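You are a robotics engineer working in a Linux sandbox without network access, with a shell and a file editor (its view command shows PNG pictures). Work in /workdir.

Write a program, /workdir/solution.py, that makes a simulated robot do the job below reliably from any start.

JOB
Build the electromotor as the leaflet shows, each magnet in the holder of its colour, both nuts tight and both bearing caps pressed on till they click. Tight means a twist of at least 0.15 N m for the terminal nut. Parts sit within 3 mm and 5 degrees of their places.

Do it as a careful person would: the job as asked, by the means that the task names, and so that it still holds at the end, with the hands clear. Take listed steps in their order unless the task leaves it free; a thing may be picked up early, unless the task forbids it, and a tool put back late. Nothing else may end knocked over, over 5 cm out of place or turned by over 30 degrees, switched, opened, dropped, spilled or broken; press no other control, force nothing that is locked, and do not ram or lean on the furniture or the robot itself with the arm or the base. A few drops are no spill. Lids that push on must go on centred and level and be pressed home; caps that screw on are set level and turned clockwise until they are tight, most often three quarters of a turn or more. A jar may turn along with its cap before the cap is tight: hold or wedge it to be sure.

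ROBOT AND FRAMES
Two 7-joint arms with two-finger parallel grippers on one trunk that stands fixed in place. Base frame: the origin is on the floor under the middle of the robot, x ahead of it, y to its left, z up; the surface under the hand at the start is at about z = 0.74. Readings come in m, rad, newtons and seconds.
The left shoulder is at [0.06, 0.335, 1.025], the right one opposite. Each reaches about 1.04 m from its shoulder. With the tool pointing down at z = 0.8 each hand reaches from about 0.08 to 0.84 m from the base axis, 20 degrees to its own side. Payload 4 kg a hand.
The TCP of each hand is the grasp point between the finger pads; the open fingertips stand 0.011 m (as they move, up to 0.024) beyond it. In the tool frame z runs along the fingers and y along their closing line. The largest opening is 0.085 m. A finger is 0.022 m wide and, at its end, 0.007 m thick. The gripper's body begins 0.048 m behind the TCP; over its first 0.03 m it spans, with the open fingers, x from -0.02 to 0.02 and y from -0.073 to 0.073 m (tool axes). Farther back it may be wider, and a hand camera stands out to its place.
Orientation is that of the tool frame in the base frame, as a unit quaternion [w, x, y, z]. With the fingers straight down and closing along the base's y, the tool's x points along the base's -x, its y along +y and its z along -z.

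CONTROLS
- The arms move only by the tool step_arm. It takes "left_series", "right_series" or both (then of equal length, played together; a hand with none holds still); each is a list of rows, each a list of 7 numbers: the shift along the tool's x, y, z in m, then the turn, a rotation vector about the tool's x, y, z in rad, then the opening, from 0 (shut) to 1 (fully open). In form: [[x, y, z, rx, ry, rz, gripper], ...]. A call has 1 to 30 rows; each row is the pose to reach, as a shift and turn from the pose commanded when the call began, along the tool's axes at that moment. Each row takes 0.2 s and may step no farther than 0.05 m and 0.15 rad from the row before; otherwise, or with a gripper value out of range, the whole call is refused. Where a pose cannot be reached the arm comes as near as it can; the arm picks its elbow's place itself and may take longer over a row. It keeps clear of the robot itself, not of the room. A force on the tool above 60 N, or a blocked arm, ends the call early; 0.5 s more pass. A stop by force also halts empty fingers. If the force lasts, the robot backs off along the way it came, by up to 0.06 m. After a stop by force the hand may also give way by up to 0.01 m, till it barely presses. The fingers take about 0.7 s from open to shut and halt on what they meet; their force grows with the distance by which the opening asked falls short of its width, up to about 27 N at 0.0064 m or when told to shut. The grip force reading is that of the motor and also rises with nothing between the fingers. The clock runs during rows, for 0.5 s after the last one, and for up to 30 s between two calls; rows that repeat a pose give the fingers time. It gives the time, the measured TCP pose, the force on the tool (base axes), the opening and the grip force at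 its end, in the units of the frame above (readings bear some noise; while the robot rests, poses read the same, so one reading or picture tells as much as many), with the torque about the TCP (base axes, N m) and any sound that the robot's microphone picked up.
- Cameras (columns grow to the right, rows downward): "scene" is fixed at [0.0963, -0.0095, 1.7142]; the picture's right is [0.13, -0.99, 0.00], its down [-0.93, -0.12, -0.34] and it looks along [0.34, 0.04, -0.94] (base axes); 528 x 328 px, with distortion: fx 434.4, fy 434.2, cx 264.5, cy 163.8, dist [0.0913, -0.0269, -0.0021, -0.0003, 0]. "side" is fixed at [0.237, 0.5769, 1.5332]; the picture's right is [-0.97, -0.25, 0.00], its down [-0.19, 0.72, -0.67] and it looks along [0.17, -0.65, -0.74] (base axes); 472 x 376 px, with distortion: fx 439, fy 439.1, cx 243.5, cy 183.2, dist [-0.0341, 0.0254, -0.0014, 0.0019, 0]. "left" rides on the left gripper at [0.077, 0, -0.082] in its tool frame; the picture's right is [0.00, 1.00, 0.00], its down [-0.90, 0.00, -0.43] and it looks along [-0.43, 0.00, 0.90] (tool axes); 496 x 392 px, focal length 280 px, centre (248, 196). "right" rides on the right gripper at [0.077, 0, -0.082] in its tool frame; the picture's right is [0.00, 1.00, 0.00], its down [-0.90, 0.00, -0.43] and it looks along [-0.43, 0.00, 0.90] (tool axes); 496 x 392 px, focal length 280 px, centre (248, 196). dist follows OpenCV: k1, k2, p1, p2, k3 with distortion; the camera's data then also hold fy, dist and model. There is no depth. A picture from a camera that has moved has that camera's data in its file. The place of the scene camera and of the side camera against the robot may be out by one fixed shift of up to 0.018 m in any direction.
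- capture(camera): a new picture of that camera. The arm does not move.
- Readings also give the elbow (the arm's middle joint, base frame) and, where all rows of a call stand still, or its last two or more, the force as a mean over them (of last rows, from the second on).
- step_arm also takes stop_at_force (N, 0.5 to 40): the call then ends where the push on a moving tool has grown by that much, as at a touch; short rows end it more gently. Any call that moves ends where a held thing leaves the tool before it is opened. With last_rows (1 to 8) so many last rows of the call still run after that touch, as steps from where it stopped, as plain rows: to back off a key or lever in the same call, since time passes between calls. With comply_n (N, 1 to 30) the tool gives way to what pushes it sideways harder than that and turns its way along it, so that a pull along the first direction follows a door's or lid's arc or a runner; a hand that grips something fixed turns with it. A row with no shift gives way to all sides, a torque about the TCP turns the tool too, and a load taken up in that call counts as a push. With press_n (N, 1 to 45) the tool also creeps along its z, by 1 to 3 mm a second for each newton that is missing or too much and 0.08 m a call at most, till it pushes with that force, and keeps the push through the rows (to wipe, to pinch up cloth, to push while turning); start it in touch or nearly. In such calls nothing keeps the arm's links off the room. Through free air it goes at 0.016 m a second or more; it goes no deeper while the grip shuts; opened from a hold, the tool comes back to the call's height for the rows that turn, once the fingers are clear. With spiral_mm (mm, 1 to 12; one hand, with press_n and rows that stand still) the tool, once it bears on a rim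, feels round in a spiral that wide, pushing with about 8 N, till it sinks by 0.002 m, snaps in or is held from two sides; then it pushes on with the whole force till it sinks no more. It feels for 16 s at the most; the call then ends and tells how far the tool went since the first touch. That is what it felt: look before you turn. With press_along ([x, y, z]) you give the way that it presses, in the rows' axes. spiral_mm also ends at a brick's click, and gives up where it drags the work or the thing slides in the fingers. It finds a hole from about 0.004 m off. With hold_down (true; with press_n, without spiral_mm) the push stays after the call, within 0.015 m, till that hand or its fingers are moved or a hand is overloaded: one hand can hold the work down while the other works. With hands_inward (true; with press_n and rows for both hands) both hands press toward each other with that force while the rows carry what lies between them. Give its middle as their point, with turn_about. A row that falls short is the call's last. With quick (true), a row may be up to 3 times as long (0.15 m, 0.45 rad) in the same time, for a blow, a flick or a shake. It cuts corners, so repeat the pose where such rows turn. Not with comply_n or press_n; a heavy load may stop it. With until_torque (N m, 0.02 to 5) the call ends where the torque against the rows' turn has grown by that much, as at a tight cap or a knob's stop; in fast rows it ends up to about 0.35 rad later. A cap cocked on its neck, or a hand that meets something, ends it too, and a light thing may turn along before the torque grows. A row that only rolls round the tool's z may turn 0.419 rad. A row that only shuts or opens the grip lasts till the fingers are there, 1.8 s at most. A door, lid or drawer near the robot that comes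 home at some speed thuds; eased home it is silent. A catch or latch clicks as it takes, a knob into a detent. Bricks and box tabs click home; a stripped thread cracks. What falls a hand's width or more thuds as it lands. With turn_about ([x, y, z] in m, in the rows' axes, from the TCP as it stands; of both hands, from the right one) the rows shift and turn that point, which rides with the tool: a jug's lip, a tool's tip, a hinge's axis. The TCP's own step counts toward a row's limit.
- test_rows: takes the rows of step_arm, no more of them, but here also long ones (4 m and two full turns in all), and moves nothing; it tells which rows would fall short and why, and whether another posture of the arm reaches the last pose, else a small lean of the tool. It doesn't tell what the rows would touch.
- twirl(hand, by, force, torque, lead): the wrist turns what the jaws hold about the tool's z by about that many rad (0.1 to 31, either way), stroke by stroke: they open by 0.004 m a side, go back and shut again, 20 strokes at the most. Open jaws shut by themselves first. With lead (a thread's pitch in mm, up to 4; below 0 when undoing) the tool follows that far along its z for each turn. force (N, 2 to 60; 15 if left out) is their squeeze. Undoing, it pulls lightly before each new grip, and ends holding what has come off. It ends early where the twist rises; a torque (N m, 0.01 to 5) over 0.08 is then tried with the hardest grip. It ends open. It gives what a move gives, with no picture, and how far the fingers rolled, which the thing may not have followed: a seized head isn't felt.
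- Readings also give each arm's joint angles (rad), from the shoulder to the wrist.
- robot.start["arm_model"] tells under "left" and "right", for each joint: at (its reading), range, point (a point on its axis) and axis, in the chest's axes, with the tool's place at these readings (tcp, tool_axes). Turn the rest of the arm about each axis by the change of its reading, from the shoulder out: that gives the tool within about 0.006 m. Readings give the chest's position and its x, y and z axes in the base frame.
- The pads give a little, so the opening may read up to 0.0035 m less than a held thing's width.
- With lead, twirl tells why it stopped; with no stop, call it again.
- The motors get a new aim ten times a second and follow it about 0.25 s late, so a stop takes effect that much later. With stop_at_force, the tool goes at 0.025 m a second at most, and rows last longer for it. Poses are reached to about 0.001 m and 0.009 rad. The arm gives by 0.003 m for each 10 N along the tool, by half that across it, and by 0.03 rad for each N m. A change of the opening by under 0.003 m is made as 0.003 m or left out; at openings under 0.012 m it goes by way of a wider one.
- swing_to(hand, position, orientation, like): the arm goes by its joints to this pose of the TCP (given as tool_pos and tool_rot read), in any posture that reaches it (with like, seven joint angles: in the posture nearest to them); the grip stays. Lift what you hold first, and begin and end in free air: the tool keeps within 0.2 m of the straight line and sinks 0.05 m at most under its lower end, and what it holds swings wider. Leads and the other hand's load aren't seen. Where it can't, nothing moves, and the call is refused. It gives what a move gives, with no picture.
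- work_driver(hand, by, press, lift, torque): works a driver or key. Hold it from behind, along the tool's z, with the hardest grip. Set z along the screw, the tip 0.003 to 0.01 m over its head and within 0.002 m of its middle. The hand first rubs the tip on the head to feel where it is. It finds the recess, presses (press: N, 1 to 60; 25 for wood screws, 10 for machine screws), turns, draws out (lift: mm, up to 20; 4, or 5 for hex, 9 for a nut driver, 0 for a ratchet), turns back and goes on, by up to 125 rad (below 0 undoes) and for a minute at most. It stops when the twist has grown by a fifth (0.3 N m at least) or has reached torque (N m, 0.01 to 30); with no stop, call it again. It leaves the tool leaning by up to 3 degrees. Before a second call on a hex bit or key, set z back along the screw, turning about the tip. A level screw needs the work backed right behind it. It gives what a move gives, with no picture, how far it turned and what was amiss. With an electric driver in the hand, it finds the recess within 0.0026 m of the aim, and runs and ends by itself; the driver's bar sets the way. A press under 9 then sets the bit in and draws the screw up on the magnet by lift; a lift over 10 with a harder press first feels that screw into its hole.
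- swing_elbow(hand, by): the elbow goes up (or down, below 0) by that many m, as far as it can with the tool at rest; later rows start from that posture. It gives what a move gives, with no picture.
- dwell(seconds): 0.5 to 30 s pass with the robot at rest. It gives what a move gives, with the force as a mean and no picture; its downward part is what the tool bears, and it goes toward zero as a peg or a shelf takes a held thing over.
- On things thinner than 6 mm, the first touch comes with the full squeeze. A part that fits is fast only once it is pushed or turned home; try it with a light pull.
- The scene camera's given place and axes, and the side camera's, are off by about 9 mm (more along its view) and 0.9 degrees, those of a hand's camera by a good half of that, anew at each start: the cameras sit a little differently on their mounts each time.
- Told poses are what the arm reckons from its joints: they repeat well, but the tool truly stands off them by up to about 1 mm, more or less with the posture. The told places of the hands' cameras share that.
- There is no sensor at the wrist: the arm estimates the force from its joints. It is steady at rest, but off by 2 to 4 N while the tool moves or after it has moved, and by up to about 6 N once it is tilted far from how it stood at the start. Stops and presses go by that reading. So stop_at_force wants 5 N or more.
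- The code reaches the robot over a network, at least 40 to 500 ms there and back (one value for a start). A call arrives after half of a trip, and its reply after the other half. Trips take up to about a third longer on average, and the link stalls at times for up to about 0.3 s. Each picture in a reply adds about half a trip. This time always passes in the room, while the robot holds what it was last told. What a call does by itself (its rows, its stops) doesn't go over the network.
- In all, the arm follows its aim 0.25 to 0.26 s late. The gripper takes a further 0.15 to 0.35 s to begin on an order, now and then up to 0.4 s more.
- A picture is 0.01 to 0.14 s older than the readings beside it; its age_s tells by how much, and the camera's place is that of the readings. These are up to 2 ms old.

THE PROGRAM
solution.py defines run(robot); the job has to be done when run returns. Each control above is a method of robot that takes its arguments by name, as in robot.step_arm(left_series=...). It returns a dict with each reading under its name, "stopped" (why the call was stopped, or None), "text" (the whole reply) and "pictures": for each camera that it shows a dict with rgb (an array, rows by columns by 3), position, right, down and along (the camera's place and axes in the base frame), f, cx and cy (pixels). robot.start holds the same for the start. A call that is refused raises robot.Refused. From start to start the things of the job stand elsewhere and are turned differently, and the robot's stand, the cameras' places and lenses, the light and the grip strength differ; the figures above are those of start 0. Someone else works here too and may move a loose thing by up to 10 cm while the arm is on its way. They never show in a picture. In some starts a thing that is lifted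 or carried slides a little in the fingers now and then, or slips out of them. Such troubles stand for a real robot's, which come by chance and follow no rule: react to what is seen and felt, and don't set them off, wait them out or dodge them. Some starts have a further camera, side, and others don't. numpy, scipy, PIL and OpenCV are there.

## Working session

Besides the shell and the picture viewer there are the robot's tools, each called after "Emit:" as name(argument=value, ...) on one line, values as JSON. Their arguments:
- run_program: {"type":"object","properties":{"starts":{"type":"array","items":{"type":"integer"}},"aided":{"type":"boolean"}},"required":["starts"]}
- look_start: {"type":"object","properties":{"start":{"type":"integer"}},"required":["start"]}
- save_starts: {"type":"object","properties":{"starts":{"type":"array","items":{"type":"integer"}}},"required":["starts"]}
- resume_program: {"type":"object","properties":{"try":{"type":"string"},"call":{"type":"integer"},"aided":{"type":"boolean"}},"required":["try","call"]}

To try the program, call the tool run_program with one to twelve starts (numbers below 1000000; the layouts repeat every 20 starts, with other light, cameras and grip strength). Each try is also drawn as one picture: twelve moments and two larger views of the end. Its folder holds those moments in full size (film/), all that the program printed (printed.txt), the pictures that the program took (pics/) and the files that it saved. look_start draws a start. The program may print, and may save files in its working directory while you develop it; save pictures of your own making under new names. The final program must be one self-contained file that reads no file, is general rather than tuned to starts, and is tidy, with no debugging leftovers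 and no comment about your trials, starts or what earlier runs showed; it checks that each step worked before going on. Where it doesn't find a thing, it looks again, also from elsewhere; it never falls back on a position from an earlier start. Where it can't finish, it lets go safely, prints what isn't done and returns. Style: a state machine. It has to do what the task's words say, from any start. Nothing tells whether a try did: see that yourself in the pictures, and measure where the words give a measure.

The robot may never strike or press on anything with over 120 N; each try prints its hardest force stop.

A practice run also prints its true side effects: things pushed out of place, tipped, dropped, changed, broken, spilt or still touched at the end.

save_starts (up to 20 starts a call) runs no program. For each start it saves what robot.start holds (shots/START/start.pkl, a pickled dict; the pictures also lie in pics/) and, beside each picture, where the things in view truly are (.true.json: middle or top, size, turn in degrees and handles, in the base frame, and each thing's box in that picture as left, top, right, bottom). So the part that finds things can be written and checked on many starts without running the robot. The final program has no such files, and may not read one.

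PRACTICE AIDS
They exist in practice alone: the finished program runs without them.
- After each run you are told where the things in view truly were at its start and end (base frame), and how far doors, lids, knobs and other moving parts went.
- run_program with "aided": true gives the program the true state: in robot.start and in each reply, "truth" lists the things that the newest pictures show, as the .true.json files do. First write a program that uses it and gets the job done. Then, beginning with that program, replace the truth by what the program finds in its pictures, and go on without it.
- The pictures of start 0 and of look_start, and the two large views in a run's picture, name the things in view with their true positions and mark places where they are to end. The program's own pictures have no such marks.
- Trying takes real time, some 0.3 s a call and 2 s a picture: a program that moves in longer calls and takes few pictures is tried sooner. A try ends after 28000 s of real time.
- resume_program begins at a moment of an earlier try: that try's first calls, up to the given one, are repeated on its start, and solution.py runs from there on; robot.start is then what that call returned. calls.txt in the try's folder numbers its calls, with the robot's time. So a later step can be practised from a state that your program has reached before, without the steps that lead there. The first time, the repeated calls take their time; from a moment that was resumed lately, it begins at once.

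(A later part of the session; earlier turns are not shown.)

```bash
cd /workdir && ls && cat build.sh && cat p1_core.py
```

```text
ba0.py
build.sh
crop.py
dev.py
devlog.py
dump.py
e1.py
e2.py
e3.py
g1.pkl
g1.py
g2.py
g3.py
g4.py
lib.py
lib0.py
mont.py
mount0.pkl
p1_core.py
p2_kit.py
p3_hand.py
p4_see.py
pics
runs
shots
solution.py
start0
t1.py
t2.py
v
z.py
cat p1_core.py p2_kit.py p3_hand.py p4_*.py p5_*.py 2>/dev/null > lib.py
cat lib.py "$@" > solution.py
import math

import cv2
import numpy as np
from scipy.ndimage import map_coordinates
from scipy.spatial.transform import Rotation

MM = 0.001
DEG = math.pi / 180


# ---------------------------------------------------------------- poses (4 x 4 matrices)

def pose(x=0.0, y=0.0, z=0.0, rx=0.0, ry=0.0, rz=0.0):
    """Pose from a shift and a rotation vector."""
    T = np.eye(4)
    T[:3, :3] = cv2.Rodrigues(np.array([rx, ry, rz], float))[0]
    T[:3, 3] = x, y, z
    return T


def at(x=0.0, y=0.0, z=0.0, yaw=0.0):
    """Upright pose from millimetres and degrees."""
    return pose(x * MM, y * MM, z * MM, rz=yaw * DEG)


def inv(T):
    U = np.eye(4)
    U[:3, :3] = T[:3, :3].T
    U[:3, 3] = -T[:3, :3].T @ T[:3, 3]
    return U


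def carry(T, points):
    return np.asarray(points) @ T[:3, :3].T + T[:3, 3]


def unpack(T):
    """Shift and rotation vector of a pose."""
    return np.r_[T[:3, 3], Rotation.from_matrix(T[:3, :3]).as_rotvec()]


def yaw_of(T):
    return math.atan2(T[1, 0], T[0, 0])


def wrap(angle, period=2 * math.pi):
    return (angle + period / 2) % period - period / 2


# ---------------------------------------------------------------- shapes (given in mm)

def rect(length, width, z, x=0.0, y=0.0, cut=0.0):
    """Level rectangle, anticlockwise, its corners cut off by `cut`."""
    a, b = length / 2, width / 2
    ring = [(a, b), (-a, b), (-a, -b), (a, -b)]
    if cut:
        ring = [(a, b - cut), (a - cut, b), (cut - a, b), (-a, b - cut),
                (-a, cut - b), (cut - a, -b), (a - cut, -b), (a, cut - b)]
    return np.array([(x + u, y + v, z) for u, v in ring])


def circle(diameter, z, x=0.0, y=0.0, corners=20):
    t = np.arange(corners) * 2 * math.pi / corners
    return np.c_[x + diameter / 2 * np.cos(t), y + diameter / 2 * np.sin(t), np.full(corners, z)]


def box(length, width, z0, z1, x=0.0, y=0.0, bevel=0.0):
    """A convex body is a stack of rings with the same number of corners."""
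    if not bevel:
        return np.array([rect(length, width, z0, x, y), rect(length, width, z1, x, y)])
    small = length - 2 * bevel, width - 2 * bevel
    return np.array([rect(*small, z0, x, y, 0.05), rect(length, width, z0 + bevel, x, y, bevel),
                     rect(length, width, z1 - bevel, x, y, bevel), rect(*small, z1, x, y, 0.05)])


def rod(diameter, z0, z1, x=0.0, y=0.0, corners=20):
    return np.array([circle(diameter, z0, x, y, corners), circle(diameter, z1, x, y, corners)])


def along_y(body):
    """Lays an upright body down: its z becomes y."""
    return body[..., [1, 2, 0]]


class Shape:
    """Convex bodies and level marks on them, with points along all their edges.

    `screens` are bodies that hide what is behind them but have no edges of their own.
    """

    def __init__(self, bodies=(), marks=(), screens=(), spacing=1.5):
        self.hulls, edges = [], []
        for body in bodies:
            edges += self._add(np.asarray(body) * MM)
        for body in screens:
            self._add(np.asarray(body) * MM)
        for ring in marks:
            edges += [(a * MM, b * MM, (0, 0, 1), (0, 0, 1.01)) for a, b in zip(ring, np.roll(ring, -1, 0))]
        self.edges = np.array(edges, float).reshape(-1, 4, 3)
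        span = self.edges[:, 1] - self.edges[:, 0]
        length = np.linalg.norm(span, axis=1)
        count = np.where(length < 0.5 * MM, 0, np.clip(np.round(length / (spacing * MM)), 1, 24)).astype(int)
        self.edge = np.repeat(np.arange(len(count)), count)
        share = np.concatenate([[]] + [(np.arange(n) + 0.5) / n for n in count if n])
        self.points = self.edges[self.edge, 0] + share[:, None] * span[self.edge]
        self.tangents = span[self.edge] / length[self.edge, None]
        self.faces = self.edges[self.edge, 2:]
        agree = (self.faces[:, 0] * self.faces[:, 1]).sum(1)
        self.crease = (agree < 0.4) | (agree > 1.005)

    def _add(self, rings):
        middle = rings.reshape(-1, 3).mean(0)
        following = np.roll(rings, -1, 1)
        sides = np.cross(following[1:] - rings[:-1], rings[1:] - following[:-1])
        ends = np.cross(rings[[0, -1]], following[[0, -1]]).sum(1)[:, None].repeat(rings.shape[1], 1)
        normals = np.concatenate([ends[:1], sides, ends[1:]])
        anchors = np.concatenate([rings[:1], rings])
        normals /= np.linalg.norm(normals, axis=2, keepdims=True)
        normals *= np.sign(((anchors - middle) * normals).sum(2, keepdims=True))
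        planes = np.concatenate([normals, (normals * anchors).sum(2, keepdims=True)], 2).reshape(-1, 4)
        radius = np.linalg.norm(rings - middle, axis=2).max()
        self.hulls.append((np.unique(planes.round(7), axis=0), middle, radius))
        layers, corners = rings.shape[:2]
        edges = [(rings[i, j], following[i, j], normals[i, j], normals[i + 1, j])
                 for i in range(layers) for j in range(corners)]
        return edges + [(rings[i, j], rings[i + 1, j], normals[i + 1, j], normals[i + 1, j - 1])
                        for i in range(layers - 1) for j in range(corners)]

    def hides(self, eye, points, margin):
        """Which points the bodies, grown by `margin`, hide from the eye (all in the shape's frame)."""
        rays = points - eye
        unit = rays / np.linalg.norm(rays, axis=1, keepdims=True)
        hidden = np.zeros(len(points), bool)
        for planes, middle, radius in self.hulls:
            near = np.flatnonzero(np.linalg.norm(np.cross(unit, middle - eye), axis=1) < radius + 2 * abs(margin))
            rate = rays[near] @ planes[:, :3].T
            rate[np.abs(rate) < 1e-12] = 1e-12
            t = (planes[:, 3] + margin - planes[:, :3] @ eye) / rate
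            enter = np.where(rate < 0, t, 0).max(1, initial=0)
            hidden[near] |= enter < np.where(rate > 0, t, 1).min(1, initial=1)
        return hidden

    def outline(self, eye):
        """Indices of the points that lie on an edge that shows from the eye."""
        front = ((eye - self.points)[:, None] * self.faces).sum(2) > 0
        index = np.flatnonzero((front[:, 0] != front[:, 1]) | (front.all(1) & self.crease))
        return index[~self.hides(eye, self.points[index], -0.02 * MM)]


# ---------------------------------------------------------------- fitting shapes to pictures

class Picture:
    """A pinhole picture that can be searched for edges."""

    def __init__(self, data):
        self.rgb = np.ascontiguousarray(data["rgb"])
        self.f, self.centre = data["f"], np.array([data["cx"], data["cy"]]) - 0.5
        self.smooth = cv2.GaussianBlur(self.rgb.astype(np.float32), (0, 0), 0.6)
        self.size = np.array(self.rgb.shape[1::-1])
        self.told = np.eye(4)
        axes = np.c_[data["right"], data["down"], data["along"]]
        self.told[:3, :3] = Rotation.from_matrix(axes).as_matrix()
        self.told[:3, 3] = data["position"]

    def project(self, points):
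        """Pixels of points that are given in the camera's frame."""
        return self.centre + self.f * points[..., :2] / np.maximum(points[..., 2:], 1e-3)

    def inside(self, pixels, border=3):
        return ((pixels >= border) & (pixels < self.size - border)).all(-1)

    def colours(self, pixels):
        where = np.moveaxis(pixels[..., ::-1], -1, 0)
        return np.stack([map_coordinates(self.smooth[..., c], where, order=1, mode="nearest")
                         for c in range(3)], -1)

    def contrast(self, pixels, normals, reach):
        """Offsets along the normals, and the colour change per pixel at each of them."""
        offsets = np.arange(-math.ceil(2 * reach) - 2, math.ceil(2 * reach) + 3) / 2
        line = pixels[:, None] + offsets[None, :, None] * normals[:, None]
        beside = (normals[:, ::-1] * [1, -1])[:, None]
        profile = sum(self.colours(line + side * beside) for side in (-1, 0, 1)) / 3
        return offsets[1:-1], np.linalg.norm(profile[:, 2:] - profile[:, :-2], axis=2)

    def edges_near(self, pixels, normals, reach):
        """Offset along each normal to the likeliest edge, and that edge's strength (0 for none)."""
        offsets, change = self.contrast(pixels, normals, reach)
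        before, here, after = change[:, :-2], change[:, 1:-1], change[:, 2:]
        peaks = np.where((here >= before) & (here > after) & (here > 5), here, 0)
        best = np.argmax(np.sqrt(peaks) * np.exp(-(offsets[1:-1] / reach) ** 2), 1)
        pick = np.arange(len(best)), best
        bend = np.minimum(before[pick] - 2 * here[pick] + after[pick], -1e-6)
        fine = np.clip(0.25 * (before[pick] - after[pick]) / bend, -0.25, 0.25)
        return offsets[1:-1][best] + fine, peaks[pick]


class Sight:
    """The edges of one shape as they should show in one picture.

    `seen` is the shape's pose in the camera's frame; `others` lists shapes that may be in the
    way, with their poses in that frame.
    """

    def __init__(self, picture, shape, seen, others=()):
        self.picture = picture
        index = shape.outline(inv(seen)[:3, 3])
        self.whole = len(index)
        points = carry(seen, shape.points[index])
        keep = picture.inside(picture.project(points)) & (points[:, 2] > 0.02)
        for other, other_seen in others:
            back = inv(other_seen)
            keep &= ~other.hides(back[:3, 3], carry(back, points), 0.5 * MM)
        self.index, points = index[keep], points[keep]
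        self.points = shape.points[self.index]
        self.pixels = picture.project(points)
        ahead = picture.project(points + 0.1 * MM * shape.tangents[self.index] @ seen[:3, :3].T) - self.pixels
        self.normals = ahead[:, ::-1] * [1, -1] / np.maximum(np.linalg.norm(ahead, axis=1, keepdims=True), 1e-9)
        self.offsets = self.weights = np.zeros(len(points))

    def match(self, reach):
        """Pairs each point with an edge of the picture."""
        self.offsets, strength = self.picture.edges_near(self.pixels, self.normals, reach)
        self.weights = np.minimum(strength / 25, 1)
        return self

    def slide(self, reach):
        """Pairs the points with the picture by the one shift that puts most of them on edges."""
        steps = np.arange(-reach, reach + 0.5)
        shifts = np.stack(np.meshgrid(steps, steps), -1).reshape(-1, 2)
        offsets, change = self.picture.contrast(self.pixels, self.normals, 1.5 * reach)
        column = np.rint(2 * (shifts @ self.normals.T - offsets[0])).astype(int)
        worth = np.sqrt(np.minimum(change, 60))[np.arange(len(self.pixels)), column].sum(1)
        self.offsets = self.normals @ shifts[np.argmax(worth)]
        self.weights = np.ones(len(self.pixels))
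        return self

    def misfit(self, seen):
        moved = self.picture.project(carry(seen, self.points)) - self.pixels
        return (moved * self.normals).sum(1) - self.offsets

    def support(self):
        """Share of the points that lie on an edge of the picture."""
        if len(self.pixels) < 12:
            return 0.0
        self.match(2)
        return float(np.mean((self.weights > 0.25) & (np.abs(self.offsets) < 1)))


def fit(scene, spread, reaches=(4, 3, 2, 1.5), slide=0):
    """Finds the numbers that lay a scene's edges on those of its pictures.

    `scene(numbers)` lists the arguments of a Sight for each shape and picture. The numbers start
    at zero, and `spread` tells how far each is expected to stray from there.
    """
    spread = np.asarray(spread, float)
    free = np.flatnonzero(spread)
    numbers = np.zeros(len(spread))
    for reach in ([0] if slide else []) + list(reaches):
        sights = [Sight(*term) for term in scene(numbers)]
        sights = [s.match(reach) if reach else s.slide(slide) for s in sights]
        weights = np.concatenate([s.weights for s in sights])

        def misfit(values):
            return np.concatenate([s.misfit(term[2]) for s, term in zip(sights, scene(values))])

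        error = misfit(numbers)
        slope = np.stack([(misfit(numbers + 1e-5 * np.eye(len(spread))[k]) - error) / 1e-5 * spread[k]
                          for k in free], 1)
        step = np.zeros(len(free))
        for _ in range(5):
            trust = weights / (1 + ((error + slope @ step) / (reach / 3 or 5)) ** 2)
            step = -np.linalg.solve(slope.T @ (slope * trust[:, None]) + np.eye(len(free)),
                                    slope.T @ (error * trust) + numbers[free] / spread[free])
        numbers[free] += step * spread[free]
    return numbers
```

```bash
cd /workdir && cat p2_kit.py p3_hand.py p4_see.py
```

```text
# ---------------------------------------------------------------- the kit (mm; z from a thing's foot)

PLATE_TOP = 16.0
SOCKETS_Y = (55.4, -58.5)
STUD_X, PIN_X, BRUSH_Y = 44.3, 21.9, -38.4
HOLDER_X, HOLDER_Y = 26.2, 10.0


def base_shape():
    bodies, marks = [box(130, 170, 1, PLATE_TOP)], []
    screens = [box(67, 35, PLATE_TOP, 18.3, 0, HOLDER_Y)]
    for side in (1, -1):
        for y in SOCKETS_Y:
            bodies.append(box(8.9, 12.3, PLATE_TOP, 17.4, side * 19.8, y))
            marks.append(circle(5.1, 18.5, side * 20.15, y, 12))
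        bodies += [box(15.8, 35.9, 30.1, 42.1, side * HOLDER_X, HOLDER_Y),
                   rod(6, PLATE_TOP, 38.1, side * STUD_X, BRUSH_Y, 12),
                   rod(3.3, PLATE_TOP, 24.8, side * PIN_X, BRUSH_Y, 12)]
        screens.append(box(15, 35, PLATE_TOP, 30.1, side * HOLDER_X, HOLDER_Y))
    return Shape(bodies + [box(30.7, 18.7, PLATE_TOP, 30, 0, y) for y in SOCKETS_Y], marks, screens, 2.0)


def post_shape():
    def prong(side):
        levels = [(35.9, 2.2, 0), (43.7, 2.2, 0), (47.2, 4.2, 0), (48, 4.7, 0.8)]
        return np.array([rect(12 - cut - inner, 12 - 2 * cut, z, side * (12 - cut + inner) / 2)
                         for z, inner, cut in levels])
    trunk = np.array([rect(21.4, 9.4, 0), rect(24, 12, 1.6), rect(24, 12, 36)])
    return Shape([trunk, prong(1), prong(-1)])


def brush_shape():
    marks = [circle(7.5, 12, -13.6, 0, 14), circle(5.5, 12, 8.5, 0, 12), rect(13.6, 8.4, 12.3, -2.05),
             rect(9.3, 8.4, 12.3, 17.05)]
    return Shape([box(44.1, 15.8, 0, 12, -0.45), box(1, 8, 12, 45, 22.3)], marks, [box(4, 8, 45, 50, 21)])


def armature_shape():
    bodies = [rod(37.8, -5, 25, corners=24), rod(3.6, -71.6, 65.2, corners=12), rod(13.8, -46.6, -30.5),
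              rod(17.8, 65.2, 71.8), rod(8.3, -50.4, -48.2, corners=12), rod(8.3, 45.3, 47.5, corners=12)]
    return Shape([along_y(body) for body in bodies], screens=[along_y(rod(30, -12, 32))])


BASE = base_shape()
POST = post_shape()
BRUSH = brush_shape()
NUT = Shape([rod(23.2, 0.8, 14.4, corners=32)], [circle(6.5, 14.4, corners=14)])
ARMATURE = armature_shape()
CAP = Shape([box(29.2, 17, 0, 12, bevel=0.6), rod(4.4, 12, 14, corners=12)])
MAGNET = Shape([box(10, 30, 0, 40, bevel=0.6)])


# ---------------------------------------------------------------- the hands
# A hand's frame lies at its TCP, with z up along the wrist, y along the closing line and x away
# from the camera.

FLIP = np.diag([-1.0, 1, -1, 1])
CAMERA = pose(-0.077, 0, 0.082, ry=-25.5 * DEG) @ np.array([[0, 1, 0, 0], [1, 0, 0, 0], [0, 0, -1, 0], [0, 0, 0, 1.0]])
FULL_OPENING = 85.0
WRIST_RANGE = 175 * DEG
SHOULDER = np.array([0.06, 0.335])


def tip_depth(opening):
    """How far the fingertips stand below the TCP (mm); they swing forward as they shut."""
    return 10.8 - 43.4 + math.sqrt(57.15 ** 2 - (37.16 - (FULL_OPENING - opening) / 2) ** 2)


def finger_shape(opening, side):
    tip, inner = -tip_depth(opening), opening / 2 + 0.55
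    profile = [(11, 37.8), (11, 4.5), (9.7, 1.3), (6.5, 0), (-6.5, 0), (-9.7, 1.3), (-11, 4.5), (-11, 37.8)]
    pad = np.array([[(x, side * y, tip + z) for x, z in profile] for y in (inner, inner + 6.75)])
    links = [box(15, 20, tip + 6, tip + 50, 0, side * (inner + 16.8)),
             box(38, 32, tip + 35, tip + 80, 0, side * (inner + 21.8))]
    return Shape([pad], screens=links)


class Trouble(Exception):
    """A step did not work out."""


class Hand:
    """One arm with its gripper and camera."""

    def __init__(self, robot, side):
        self.robot, self.side = robot, side
        self.sign = 1 if side == "left" else -1
        self.mount = CAMERA
        self.read(robot.start)
        self.asked = min(self.opening, FULL_OPENING)

    def read(self, reply):
        w, x, y, z = reply[self.side + "_tool_rot"]
        tool = np.eye(4)
        tool[:3, :3] = Rotation.from_quat([x, y, z, w]).as_matrix()
        tool[:3, 3] = reply[self.side + "_tool_pos"]
        self.pose = tool @ FLIP
        self.force = np.array(reply[self.side + "_force"])
        self.opening = reply[self.side + "_opening"] / MM
        self.wrist = reply[self.side + "_joint angles"][6]
        self.reply = reply
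        return reply

    def look(self):
        """A new picture, with the hand's pose and the fingers at that moment."""
        self.read(self.robot.dwell(seconds=0.5))
        picture = Picture(self.robot.capture(camera=self.side)["pictures"][self.side])
        picture.hand = picture.told @ inv(CAMERA)
        picture.hand[:3, 3] = self.pose[:3, 3]
        self.pose = picture.hand
        picture.camera = picture.hand @ self.mount
        picture.fingers = [(finger_shape(self.opening, side), picture.hand) for side in (1, -1)]
        return picture

    def bearing(self, T):
        return math.atan2(T[1, 3] - self.sign * SHOULDER[1], T[0, 3] - SHOULDER[0])

    def wrist_at(self, T):
        """About where the last joint stands for a pose of the hand; 0 is the middle of its range."""
        return wrap(math.pi + self.sign * (self.bearing(T) - yaw_of(T)))

    def play(self, poses, **options):
        """One call of step_arm through poses that are given relative to the hand."""
        rows = [[*map(float, unpack(FLIP @ T @ FLIP)), self.asked / FULL_OPENING] for T in poses]
        return self.read(self.robot.step_arm(**{self.side + "_series": rows}, **options))

    def move(self, goal, pace=30.0, **options):
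        """One straight move, `pace` mm a row."""
        step = unpack(inv(self.pose) @ goal)
        count = max(np.linalg.norm(step[:3]) / (pace * MM), np.linalg.norm(step[3:]) / 0.14)
        count = min(max(math.ceil(count), 1), 29)
        return self.play([pose(*step * k / count) for k in [*range(1, count + 1), count]], **options)

    def shift(self, x=0.0, y=0.0, z=0.0, **options):
        return self.move(at(x, y, z) @ self.pose, **options)

    def travel(self, goal, pace=30.0):
        """Through free air to the goal, turning the way round that the wrist allows."""
        for _ in range(6):
            turn = wrap(yaw_of(goal) - yaw_of(self.pose))
            wrist = self.wrist + self.sign * (self.bearing(goal) - self.bearing(self.pose) - turn)
            if abs(wrist) > WRIST_RANGE + 30 * DEG:
                turn -= math.copysign(2 * math.pi, turn)
            way = goal[:3, 3] - self.pose[:3, 3]
            share = min(1.0, 140 * DEG / max(abs(turn), 1e-6), 25 * pace * MM / max(np.linalg.norm(way), 1e-6))
            stage = goal
            if share < 1:
                stage = pose(rz=share * turn) @ self.pose
                stage[:3, 3] = self.pose[:3, 3] + share * way
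            reply = self.move(stage, pace)
            if reply["stopped"]:
                raise Trouble("the " + self.side + " arm was stopped: " + str(reply["stopped"]))
            if self.near(goal, 4, 2):
                return
        raise Trouble("the " + self.side + " arm can't reach its goal")

    def near(self, goal, millimetres, degrees):
        off = unpack(inv(self.pose) @ goal)
        return np.linalg.norm(off[:3]) < millimetres * MM and np.linalg.norm(off[3:]) < degrees * DEG

    def grip(self, opening):
        self.asked = opening
        return self.play([np.eye(4)] * 2)


def sight_of(picture, shape, place, others=()):
    """Arguments of a Sight for a shape at a place in the base frame."""
    back = inv(picture.camera)
    return picture, shape, back @ place, [(s, back @ T) for s, T in [*picture.fingers, *others]]


def mount_from_fingers(picture):
    """The camera's pose on the hand, from where the fingers show, and how well they match."""
    def attempt(guess):
        def scene(v):
            return [(picture, finger, inv(guess @ pose(*v))) for finger, _ in picture.fingers]

        v = fit(scene, [0.01] * 3 + [0.005] * 3, (6, 4, 3, 2, 1.5), slide=14)
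        return guess @ pose(*v), min(Sight(*term).support() for term in scene(v))

    guesses = [CAMERA @ at(x, y, z) for x in (-5, 5) for y in (-9, 0, 9) for z in (-9, 0, 9)]
    return max(map(attempt, guesses), key=lambda found: found[1])


# ---------------------------------------------------------------- finding things

def colour_mask(picture, colour):
    r, g, b = np.moveaxis(picture.smooth + 8, 2, 0)
    green = (g > 1.12 * r) & (g > 1.12 * b)
    if colour == "red":
        return (r > 1.55 * g) & (r - g > 30) & (g - b < 0.25 * (r - b))
    if colour == "blue":
        return (b > 1.3 * r) & (b > 1.12 * g) & (b - r > 18)
    if colour == "orange":
        return (r > 1.45 * g) & (r > 2 * b) & (g - b >= 0.2 * (r - b))
    return green if colour == "green" else ~green


def blobs(mask, least=25):
    """The connected patches of a mask, each as an array of pixels."""
    mask = cv2.morphologyEx(mask.astype(np.uint8), cv2.MORPH_CLOSE, np.ones((3, 3), np.uint8))
    count, labels, stats, _ = cv2.connectedComponentsWithStats(mask)
    return [np.argwhere(labels == k)[:, ::-1] for k in range(1, count) if stats[k, cv2.CC_STAT_AREA] >= least]


def on_level(picture, pixels, z):
    """Where the rays through these pixels meet the height z."""
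    flat = (np.asarray(pixels) - picture.centre) / picture.f
    rays = np.concatenate([flat, np.ones_like(flat[..., :1])], -1) @ picture.camera[:3, :3].T
    return picture.camera[:3, 3] + rays * (z - picture.camera[2, 3]) / np.minimum(rays[..., 2:], -1e-3)


def refine(pictures, shape, place, spread, others=(), reaches=(4, 3, 2, 1.5), slide=0):
    """A shape's place fitted to pictures, and the share of its edges that they confirm.

    `spread` is how far the place may be off: x, y, z in mm, then three turns in degrees.
    """
    def scene(v):
        return [sight_of(picture, shape, place @ pose(*v), others) for picture in pictures]

    v = fit(scene, np.multiply(spread, [MM] * 3 + [DEG] * 3), reaches, slide)
    return place @ pose(*v), float(np.mean([Sight(*term).support() for term in scene(v)]))


def find_base(picture, board_z):
    """The motor base, known by its red and blue holders; None if it doesn't show."""
    rim = board_z + 38 * MM
    reds, blues = ([on_level(picture, blob.mean(0), rim) for blob in blobs(colour_mask(picture, colour))]
                   for colour in ("red", "blue"))
    best, best_support = None, 0.5
    for red in reds:
        for blue in blues:
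            across = blue - red
            if abs(np.linalg.norm(across) / MM - 2 * HOLDER_X) > 14:
                continue
            for turn in (0, -8, 8):
                guess = pose(*(red + blue) / 2, rz=math.atan2(across[1], across[0]) + turn * DEG)
                guess = guess @ at(0, -HOLDER_Y, -38)
                guess, _ = refine([picture], BASE, guess, (10, 10, 10, 0, 0, 5), reaches=(8, 6, 4), slide=10)
                place, support = refine([picture], BASE, guess, (5, 5, 5, 0.5, 0.5, 3))
                if support > best_support:
                    best, best_support = place, support
    return best
```

```bash
cd /workdir && cat devlog.py e3.py dev.py t2.py; tail -5 runs/005_start0/calls.txt
```

```text
# ======== dev only
import pickle, sys, time, traceback
np.set_printoptions(precision=2, suppress=True, linewidth=200)
U = np.array([1e3, 1e3, 1e3, 57.3, 57.3, 57.3])
SHOTS = []
class Spy:
    def __init__(s, robot):
        s._r = robot; s.start = robot.start; s.Refused = robot.Refused; s.n = 0; s.truth = {}; s.last = robot.start
    def __getattr__(s, name):
        f = getattr(s._r, name)
        def call(**kw):
            r = f(**kw); s.n += 1; s.last = r
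            extra = [l for l in r['text'].split('\n') if not l.startswith(('t:', 'left_', 'right_', 'chest', 'left joints', 'right joints'))]
            if name != 'capture' and (extra or r['stopped']):
                print(f'   [{s.n} {name} t={r["t"]}]', ' | '.join(extra)[:400])
            return r
        return call
_look = Hand.look
def look(self):
    before = self.pose; p = _look(self); r = self.reply; print('      drift', unpack(inv(before) @ self.pose) * U, 'camoff', (p.told @ inv(CAMERA) - p.hand)[:3, 3] * 1e3)
    SHOTS.append(dict(n=self.robot.n, side=self.side, data=self.robot.last['pictures'][self.side], reply={k: v for k, v in r.items() if k != 'pictures'}, mount=self.mount))
    return p
Hand.look = look
def dump():
    pickle.dump(SHOTS, open('shots.pkl', 'wb'))
def calibrate(hand, base):
    pics=[]
    for yaw,h,dx,dy in ((90,190,0,0),(90,105,0,0),(180,105,0,0),(180,190,0,0)):
        yaw*=hand.sign
        g=base@at(0,0,h,yaw)@at(77-(h+82-25)*0.36)
        hand.travel(g); p=hand.look(); pics.append(p)
        print('view',unpack(inv(g)@hand.pose)*U,'wrist',hand.wrist/DEG,hand.wrist_at(g)/DEG, 'camoff',(p.told@inv(CAMERA)-p.hand)[:3,3]*1e3)
    m0,s=mount_from_fingers(pics[0])
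    for p in pics: p.camera=p.hand@m0
    base=find_base(pics[1],base[2,3])
    def scene(v):
        m=m0@pose(*v[:6]); out=[]
        for p in pics:
            p.camera=p.hand@m; out.append(sight_of(p,BASE,base@pose(*v[6:12])))
        return out+[(pics[0],f,inv(m)@pose(0,0,0,*v[12:])) for f,_ in pics[0].fingers]
    v=fit(scene,[.003]*3+[.01]*3+[.003]*3+[.003,.003,.02]+[.003]*3,(5,4,3,2,1.5))
    hand.mount=m0@pose(*v[:6]); base=base@pose(*v[6:12])
    print('mount',unpack(inv(CAMERA)@hand.mount)*U,v[12:]*57.3,'base',unpack(base)*U,[round(Sight(*t).support(),2) for t in scene(v)])
    for p in pics: print('  ',unpack(refine([p],BASE,base,(2,2,2,0,0,1))[0])*U)
    return base
def settle(hand,g):
    for k in range(3):
        if hand.near(g,0.2,0.15): break
        hand.move(g); print('    settle',unpack(inv(g)@hand.pose)*U)
def pick(hand,shape,place,hold,width,top):
    g=place@hold; up=top+15+24-hold[2,3]/MM
    hand.asked=min(width+20,85)
    hand.travel(at(0,0,(0.765+0.13-g[2,3])/MM)@g); hand.travel(at(0,0,up)@g)
    p1=hand.look(); place,s=refine([p1],shape,place,(3,3,0,0,0,5),slide=5); print(' hover',unpack(place)*U,s)
    g=place@hold; hand.move(g,stop_at_force=8); print(' down',unpack(inv(g)@hand.pose)*U,hand.force); settle(hand,g)
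    p2=hand.look(); place,s=refine([p1,p2],shape,place,(1,1,1,0,0,2)); print(' both',unpack(place)*U,s)
    hand.grip(0); p3=hand.look(); place,s=refine([p3],shape,place,(1,1,0,0,0,2)); print(' shut',unpack(place)*U,s,hand.opening,hand.force,hand.reply[hand.side+'_grip_force'])
    held=inv(hand.pose)@place; print(' held',unpack(held)*U)
    hand.shift(z=20,stop_at_force=15); print(' lift',hand.force,hand.opening)
    hand.shift(z=65); p=hand.look(); pl,s=refine([p],shape,p.hand@held,(2,.5,2,1,3,1)); print(' lifted',unpack(inv(held)@inv(p.hand)@pl)*U,s)
    return held
def align(hand,shape,held,base,seat,gap,others=()):
    g=base@seat@inv(held)
    hand.travel(at(0,0,(hand.pose[2,3]-g[2,3])/MM)@g); hand.travel(at(0,0,gap)@g)
    for k in range(3):
        p=hand.look(); pl,s=refine([p],shape,p.hand@held,(2,.5,0,1,1,1)); print(' inhand',unpack(inv(held)@inv(p.hand)@pl)*U,s)
        held=inv(p.hand)@pl
        base,s=refine([p],BASE,base,(2,2,2,0,0,1),[(shape,pl),*others]); err=unpack(inv(base@seat)@pl)*U; print(' base',unpack(base)*U,s,'err',err)
        g=at(0,0,gap)@base@seat@inv(held)
        if hand.near(g,0.25,0.3): break
        hand.move(g)
    return held,base
def report(tag,hand,held,base,seat):
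    print(' '+tag,unpack(inv(base@seat)@hand.pose@held)*U,'F',hand.force,'M',hand.reply[hand.side+'_moment'],'open',hand.opening,'call',hand.robot.n)
def insert(hand,shape,held,base,seat,gap,width,force=8):
    hand.shift(z=-gap-3,stop_at_force=force,pace=3); report('in',hand,held,base,seat)
def release(hand,shape,base,seat,width):
    hand.grip(width+7); hand.shift(z=45); p=hand.look(); b,s0=refine([p],BASE,base,(2,2,2,0,0,1),[(shape,base@seat)])
    pl,s=refine([p],shape,b@seat,(1,1,1,2,2,2),[(BASE,b)]); print(' placed',unpack(inv(b@seat)@pl)*U,s,s0,'call',hand.robot.n); hand.shift(z=45)
def park(hand,base):
    hand.asked=85; hand.travel(base@at(-20,hand.sign*260,220,180))
def main(robot):
    L,R=Hand(robot,'left'),Hand(robot,'right'); B=at(420,35,765)
    park(R,B); BL=calibrate(L,B)
    for xy,y in (((-80,170),SOCKETS_Y[1]),((-80,235),SOCKETS_Y[0])):
        seat=at(0,y,16)
        held=pick(L,POST,BL@at(*xy),at(0,0,46,180),12,48)
        held,BL=align(L,POST,held,BL,seat,19); insert(L,POST,held,BL,seat,19,12); release(L,POST,BL,seat,12)
    park(L,B); BR=calibrate(R,B)
    posts=[(POST,BR@at(0,y,16)) for y in SOCKETS_Y]
    for xy,seat in (((-26,-150),at(-30.55,BRUSH_Y,16)),((-26,-205),at(30.55,BRUSH_Y,16,180))):
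        held=pick(R,BRUSH,BR@at(*xy),at(-6,0,27,180),16,50)
        held,BR=align(R,BRUSH,held,BR,seat,26,posts); insert(R,BRUSH,held,BR,seat,26,16); release(R,BRUSH,BR,seat,16)
    print('L',repr(unpack(L.mount).round(5).tolist()),'R',repr(unpack(R.mount).round(5).tolist()))
def run(robot):
    try: main(Spy(robot))
    except Exception: traceback.print_exc(file=sys.stdout)
    dump()
import pickle,sys
from lib import *
np.set_printoptions(precision=2,suppress=True,linewidth=160)
def q2R(q): return Rotation.from_quat([q[1],q[2],q[3],q[0]]).as_matrix()
def overlay(items,sc=5,pad=15,size=None,gamma=0.75):
    """items: list of Sight (same picture)"""
    pic=items[0].picture; P=np.vstack([s.pixels for s in items]+[np.zeros((0,2))])
    if len(P)==0: P=np.array([[248,196.]])
    lo=np.maximum(P.min(0)-pad,0).astype(int); hi=np.minimum(P.max(0)+pad,pic.size).astype(int)
    if size: sc=min(size[0]/(hi-lo)[0],size[1]/(hi-lo)[1])
    im=(255*(pic.rgb[lo[1]:hi[1],lo[0]:hi[0],::-1]/255.)**gamma).astype(np.uint8)
    im=cv2.resize(im,None,fx=sc,fy=sc,interpolation=cv2.INTER_CUBIC)
    for s in items:
        s.match(2)
        for p,n,o,w in zip(s.pixels,s.normals,s.offsets,s.weights):
            q=(p-lo+0.5)*sc-0.5
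            cv2.circle(im,tuple(np.rint(q*16).astype(int)),22,(255,255,0) if w>0.25 and abs(o)<1 else (255,0,255),-1,cv2.LINE_AA,4)
    if size:
        out=np.zeros((size[1],size[0],3),np.uint8); im=im[:size[1],:size[0]]; out[:im.shape[0],:im.shape[1]]=im; im=out
    return im
def sheet(ims,nc,name='v/a.png'):
    ims=list(ims)
    while len(ims)%nc: ims.append(ims[0]*0)
    cv2.imwrite(name,np.vstack([np.hstack(ims[i:i+nc]) for i in range(0,len(ims),nc)]))
from scipy.optimize import least_squares
def geomfit(build,G,keys,terms,nx,reaches=(3,2,1.5,1.5),xprior=0.05):
    """terms(x)-> list of (pic, seen, others); x extra params (mm / mrad)"""
    G=dict(G); X=np.zeros(nx)
    mk=lambda g: build(type('G',(),g))
    for reach in reaches:
        sh=mk(G); ss=[Sight(p,sh,S,o).match(reach) for p,S,o in terms(X*1e-3)]; C={}
        def res(x):
            k=tuple(x[:len(keys)])
            if k not in C: C[k]=mk({**G,**{n:G[n]+x[j] for j,n in enumerate(keys)}})
            out=[]
            for s,(p,S,o) in zip(ss,terms((X+x[len(keys):])*1e-3)):
                e=C[k].edges[sh.edge[s.index]]
                a=p.project(carry(S,e[:,0])); b=p.project(carry(S,e[:,1])); q=s.pixels+s.normals*s.offsets[:,None]
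                d=(b-a)/np.linalg.norm(b-a,axis=1,keepdims=True); out.append(((q-a)[:,0]*d[:,1]-(q-a)[:,1]*d[:,0])*np.sqrt(s.weights))
            return np.r_[np.concatenate(out),x[:len(keys)]*0.3,(X+x[len(keys):])*xprior]
        r=least_squares(res,np.zeros(len(keys)+nx),loss='cauchy',f_scale=0.4,max_nfev=8)
        G.update({k:round(G[k]+float(r.x[j]),2) for j,k in enumerate(keys)}); X=X+r.x[len(keys):]
    print('median',np.median(abs(r.fun)).round(3),G)
    return G,X*1e-3,mk(G)
class FakeRobot:
    def __init__(s,d): s.start=d
    def capture(s,camera): return s.start
    def dwell(s,seconds): return s.start
def start_pic(n,side):
    d=pickle.load(open(f'shots/{n}/start.pkl','rb')); h=Hand(FakeRobot(d),side); return h,h.look()
U=np.array([1e3,1e3,1e3,57.3,57.3,57.3])

def shots(run):
    out=[]
    for e in pickle.load(open(run+'/shots.pkl','rb')):
        d=dict(e['reply'],pictures={e['side']:e['data']}); h=Hand(FakeRobot(d),e['side']); h.mount=e['mount']; p=h.look(); p.n=e['n']; p.reply=e['reply']; p.side=e['side']; out.append(p)
    return out
from dev import *
P=shots('runs/005_start0')
for side in ('left','right'):
    ps=[p for p in P if p.side==side]; m0=inv(ps[-1].hand)@ps[-1].camera; ps=ps[:4]+ps[8:11]
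    for p in ps: p.camera=p.hand@m0
    B=at(420,35.5,765)
    ss=[];Bs=[]
    for p in ps:
        b,s=refine([p],BASE,B,(3,3,3,1,1,1)); Bs.append(b); ss.append(Sight(*sight_of(p,BASE,b)).match(1.5)); print(side,p.n,unpack(b)*U,round(s,2), (p.camera[2,3]-.765)*1e3)
    for free in ([],[0],[1],[0,1],[4],[0,1,2,3],[0,1,2,3,4]):
        def res(x):
            k=np.zeros(5); k[free]=x[12:]; out=[]
            for p,s in zip(ps,ss):
                q=carry(inv(p.told@inv(CAMERA)@m0@pose(*x[:6]*1e-3))@B@pose(*x[6:12]*1e-3),s.points*(1+k[4]/100)); u=q[:,:2]/q[:,2:]
                uv=p.centre+k[2:4]+(p.f+k[0])*u*(1+k[1]/100*(u**2).sum(1,keepdims=True))
                out.append((((uv-s.pixels)*s.normals).sum(1)-s.offsets)*np.sqrt(s.weights))
            return np.r_[np.concatenate(out),x[:12]*0.1,x[2]*10]
        r=least_squares(res,np.zeros(12+len(free)),loss='cauchy',f_scale=.4); print(free,round(r.cost,1),r.x)
159 237.1 s step_arm
160 238.6 s step_arm
161 240.0 s dwell
162 240.4 s capture
163 242.1 s step_arm
```

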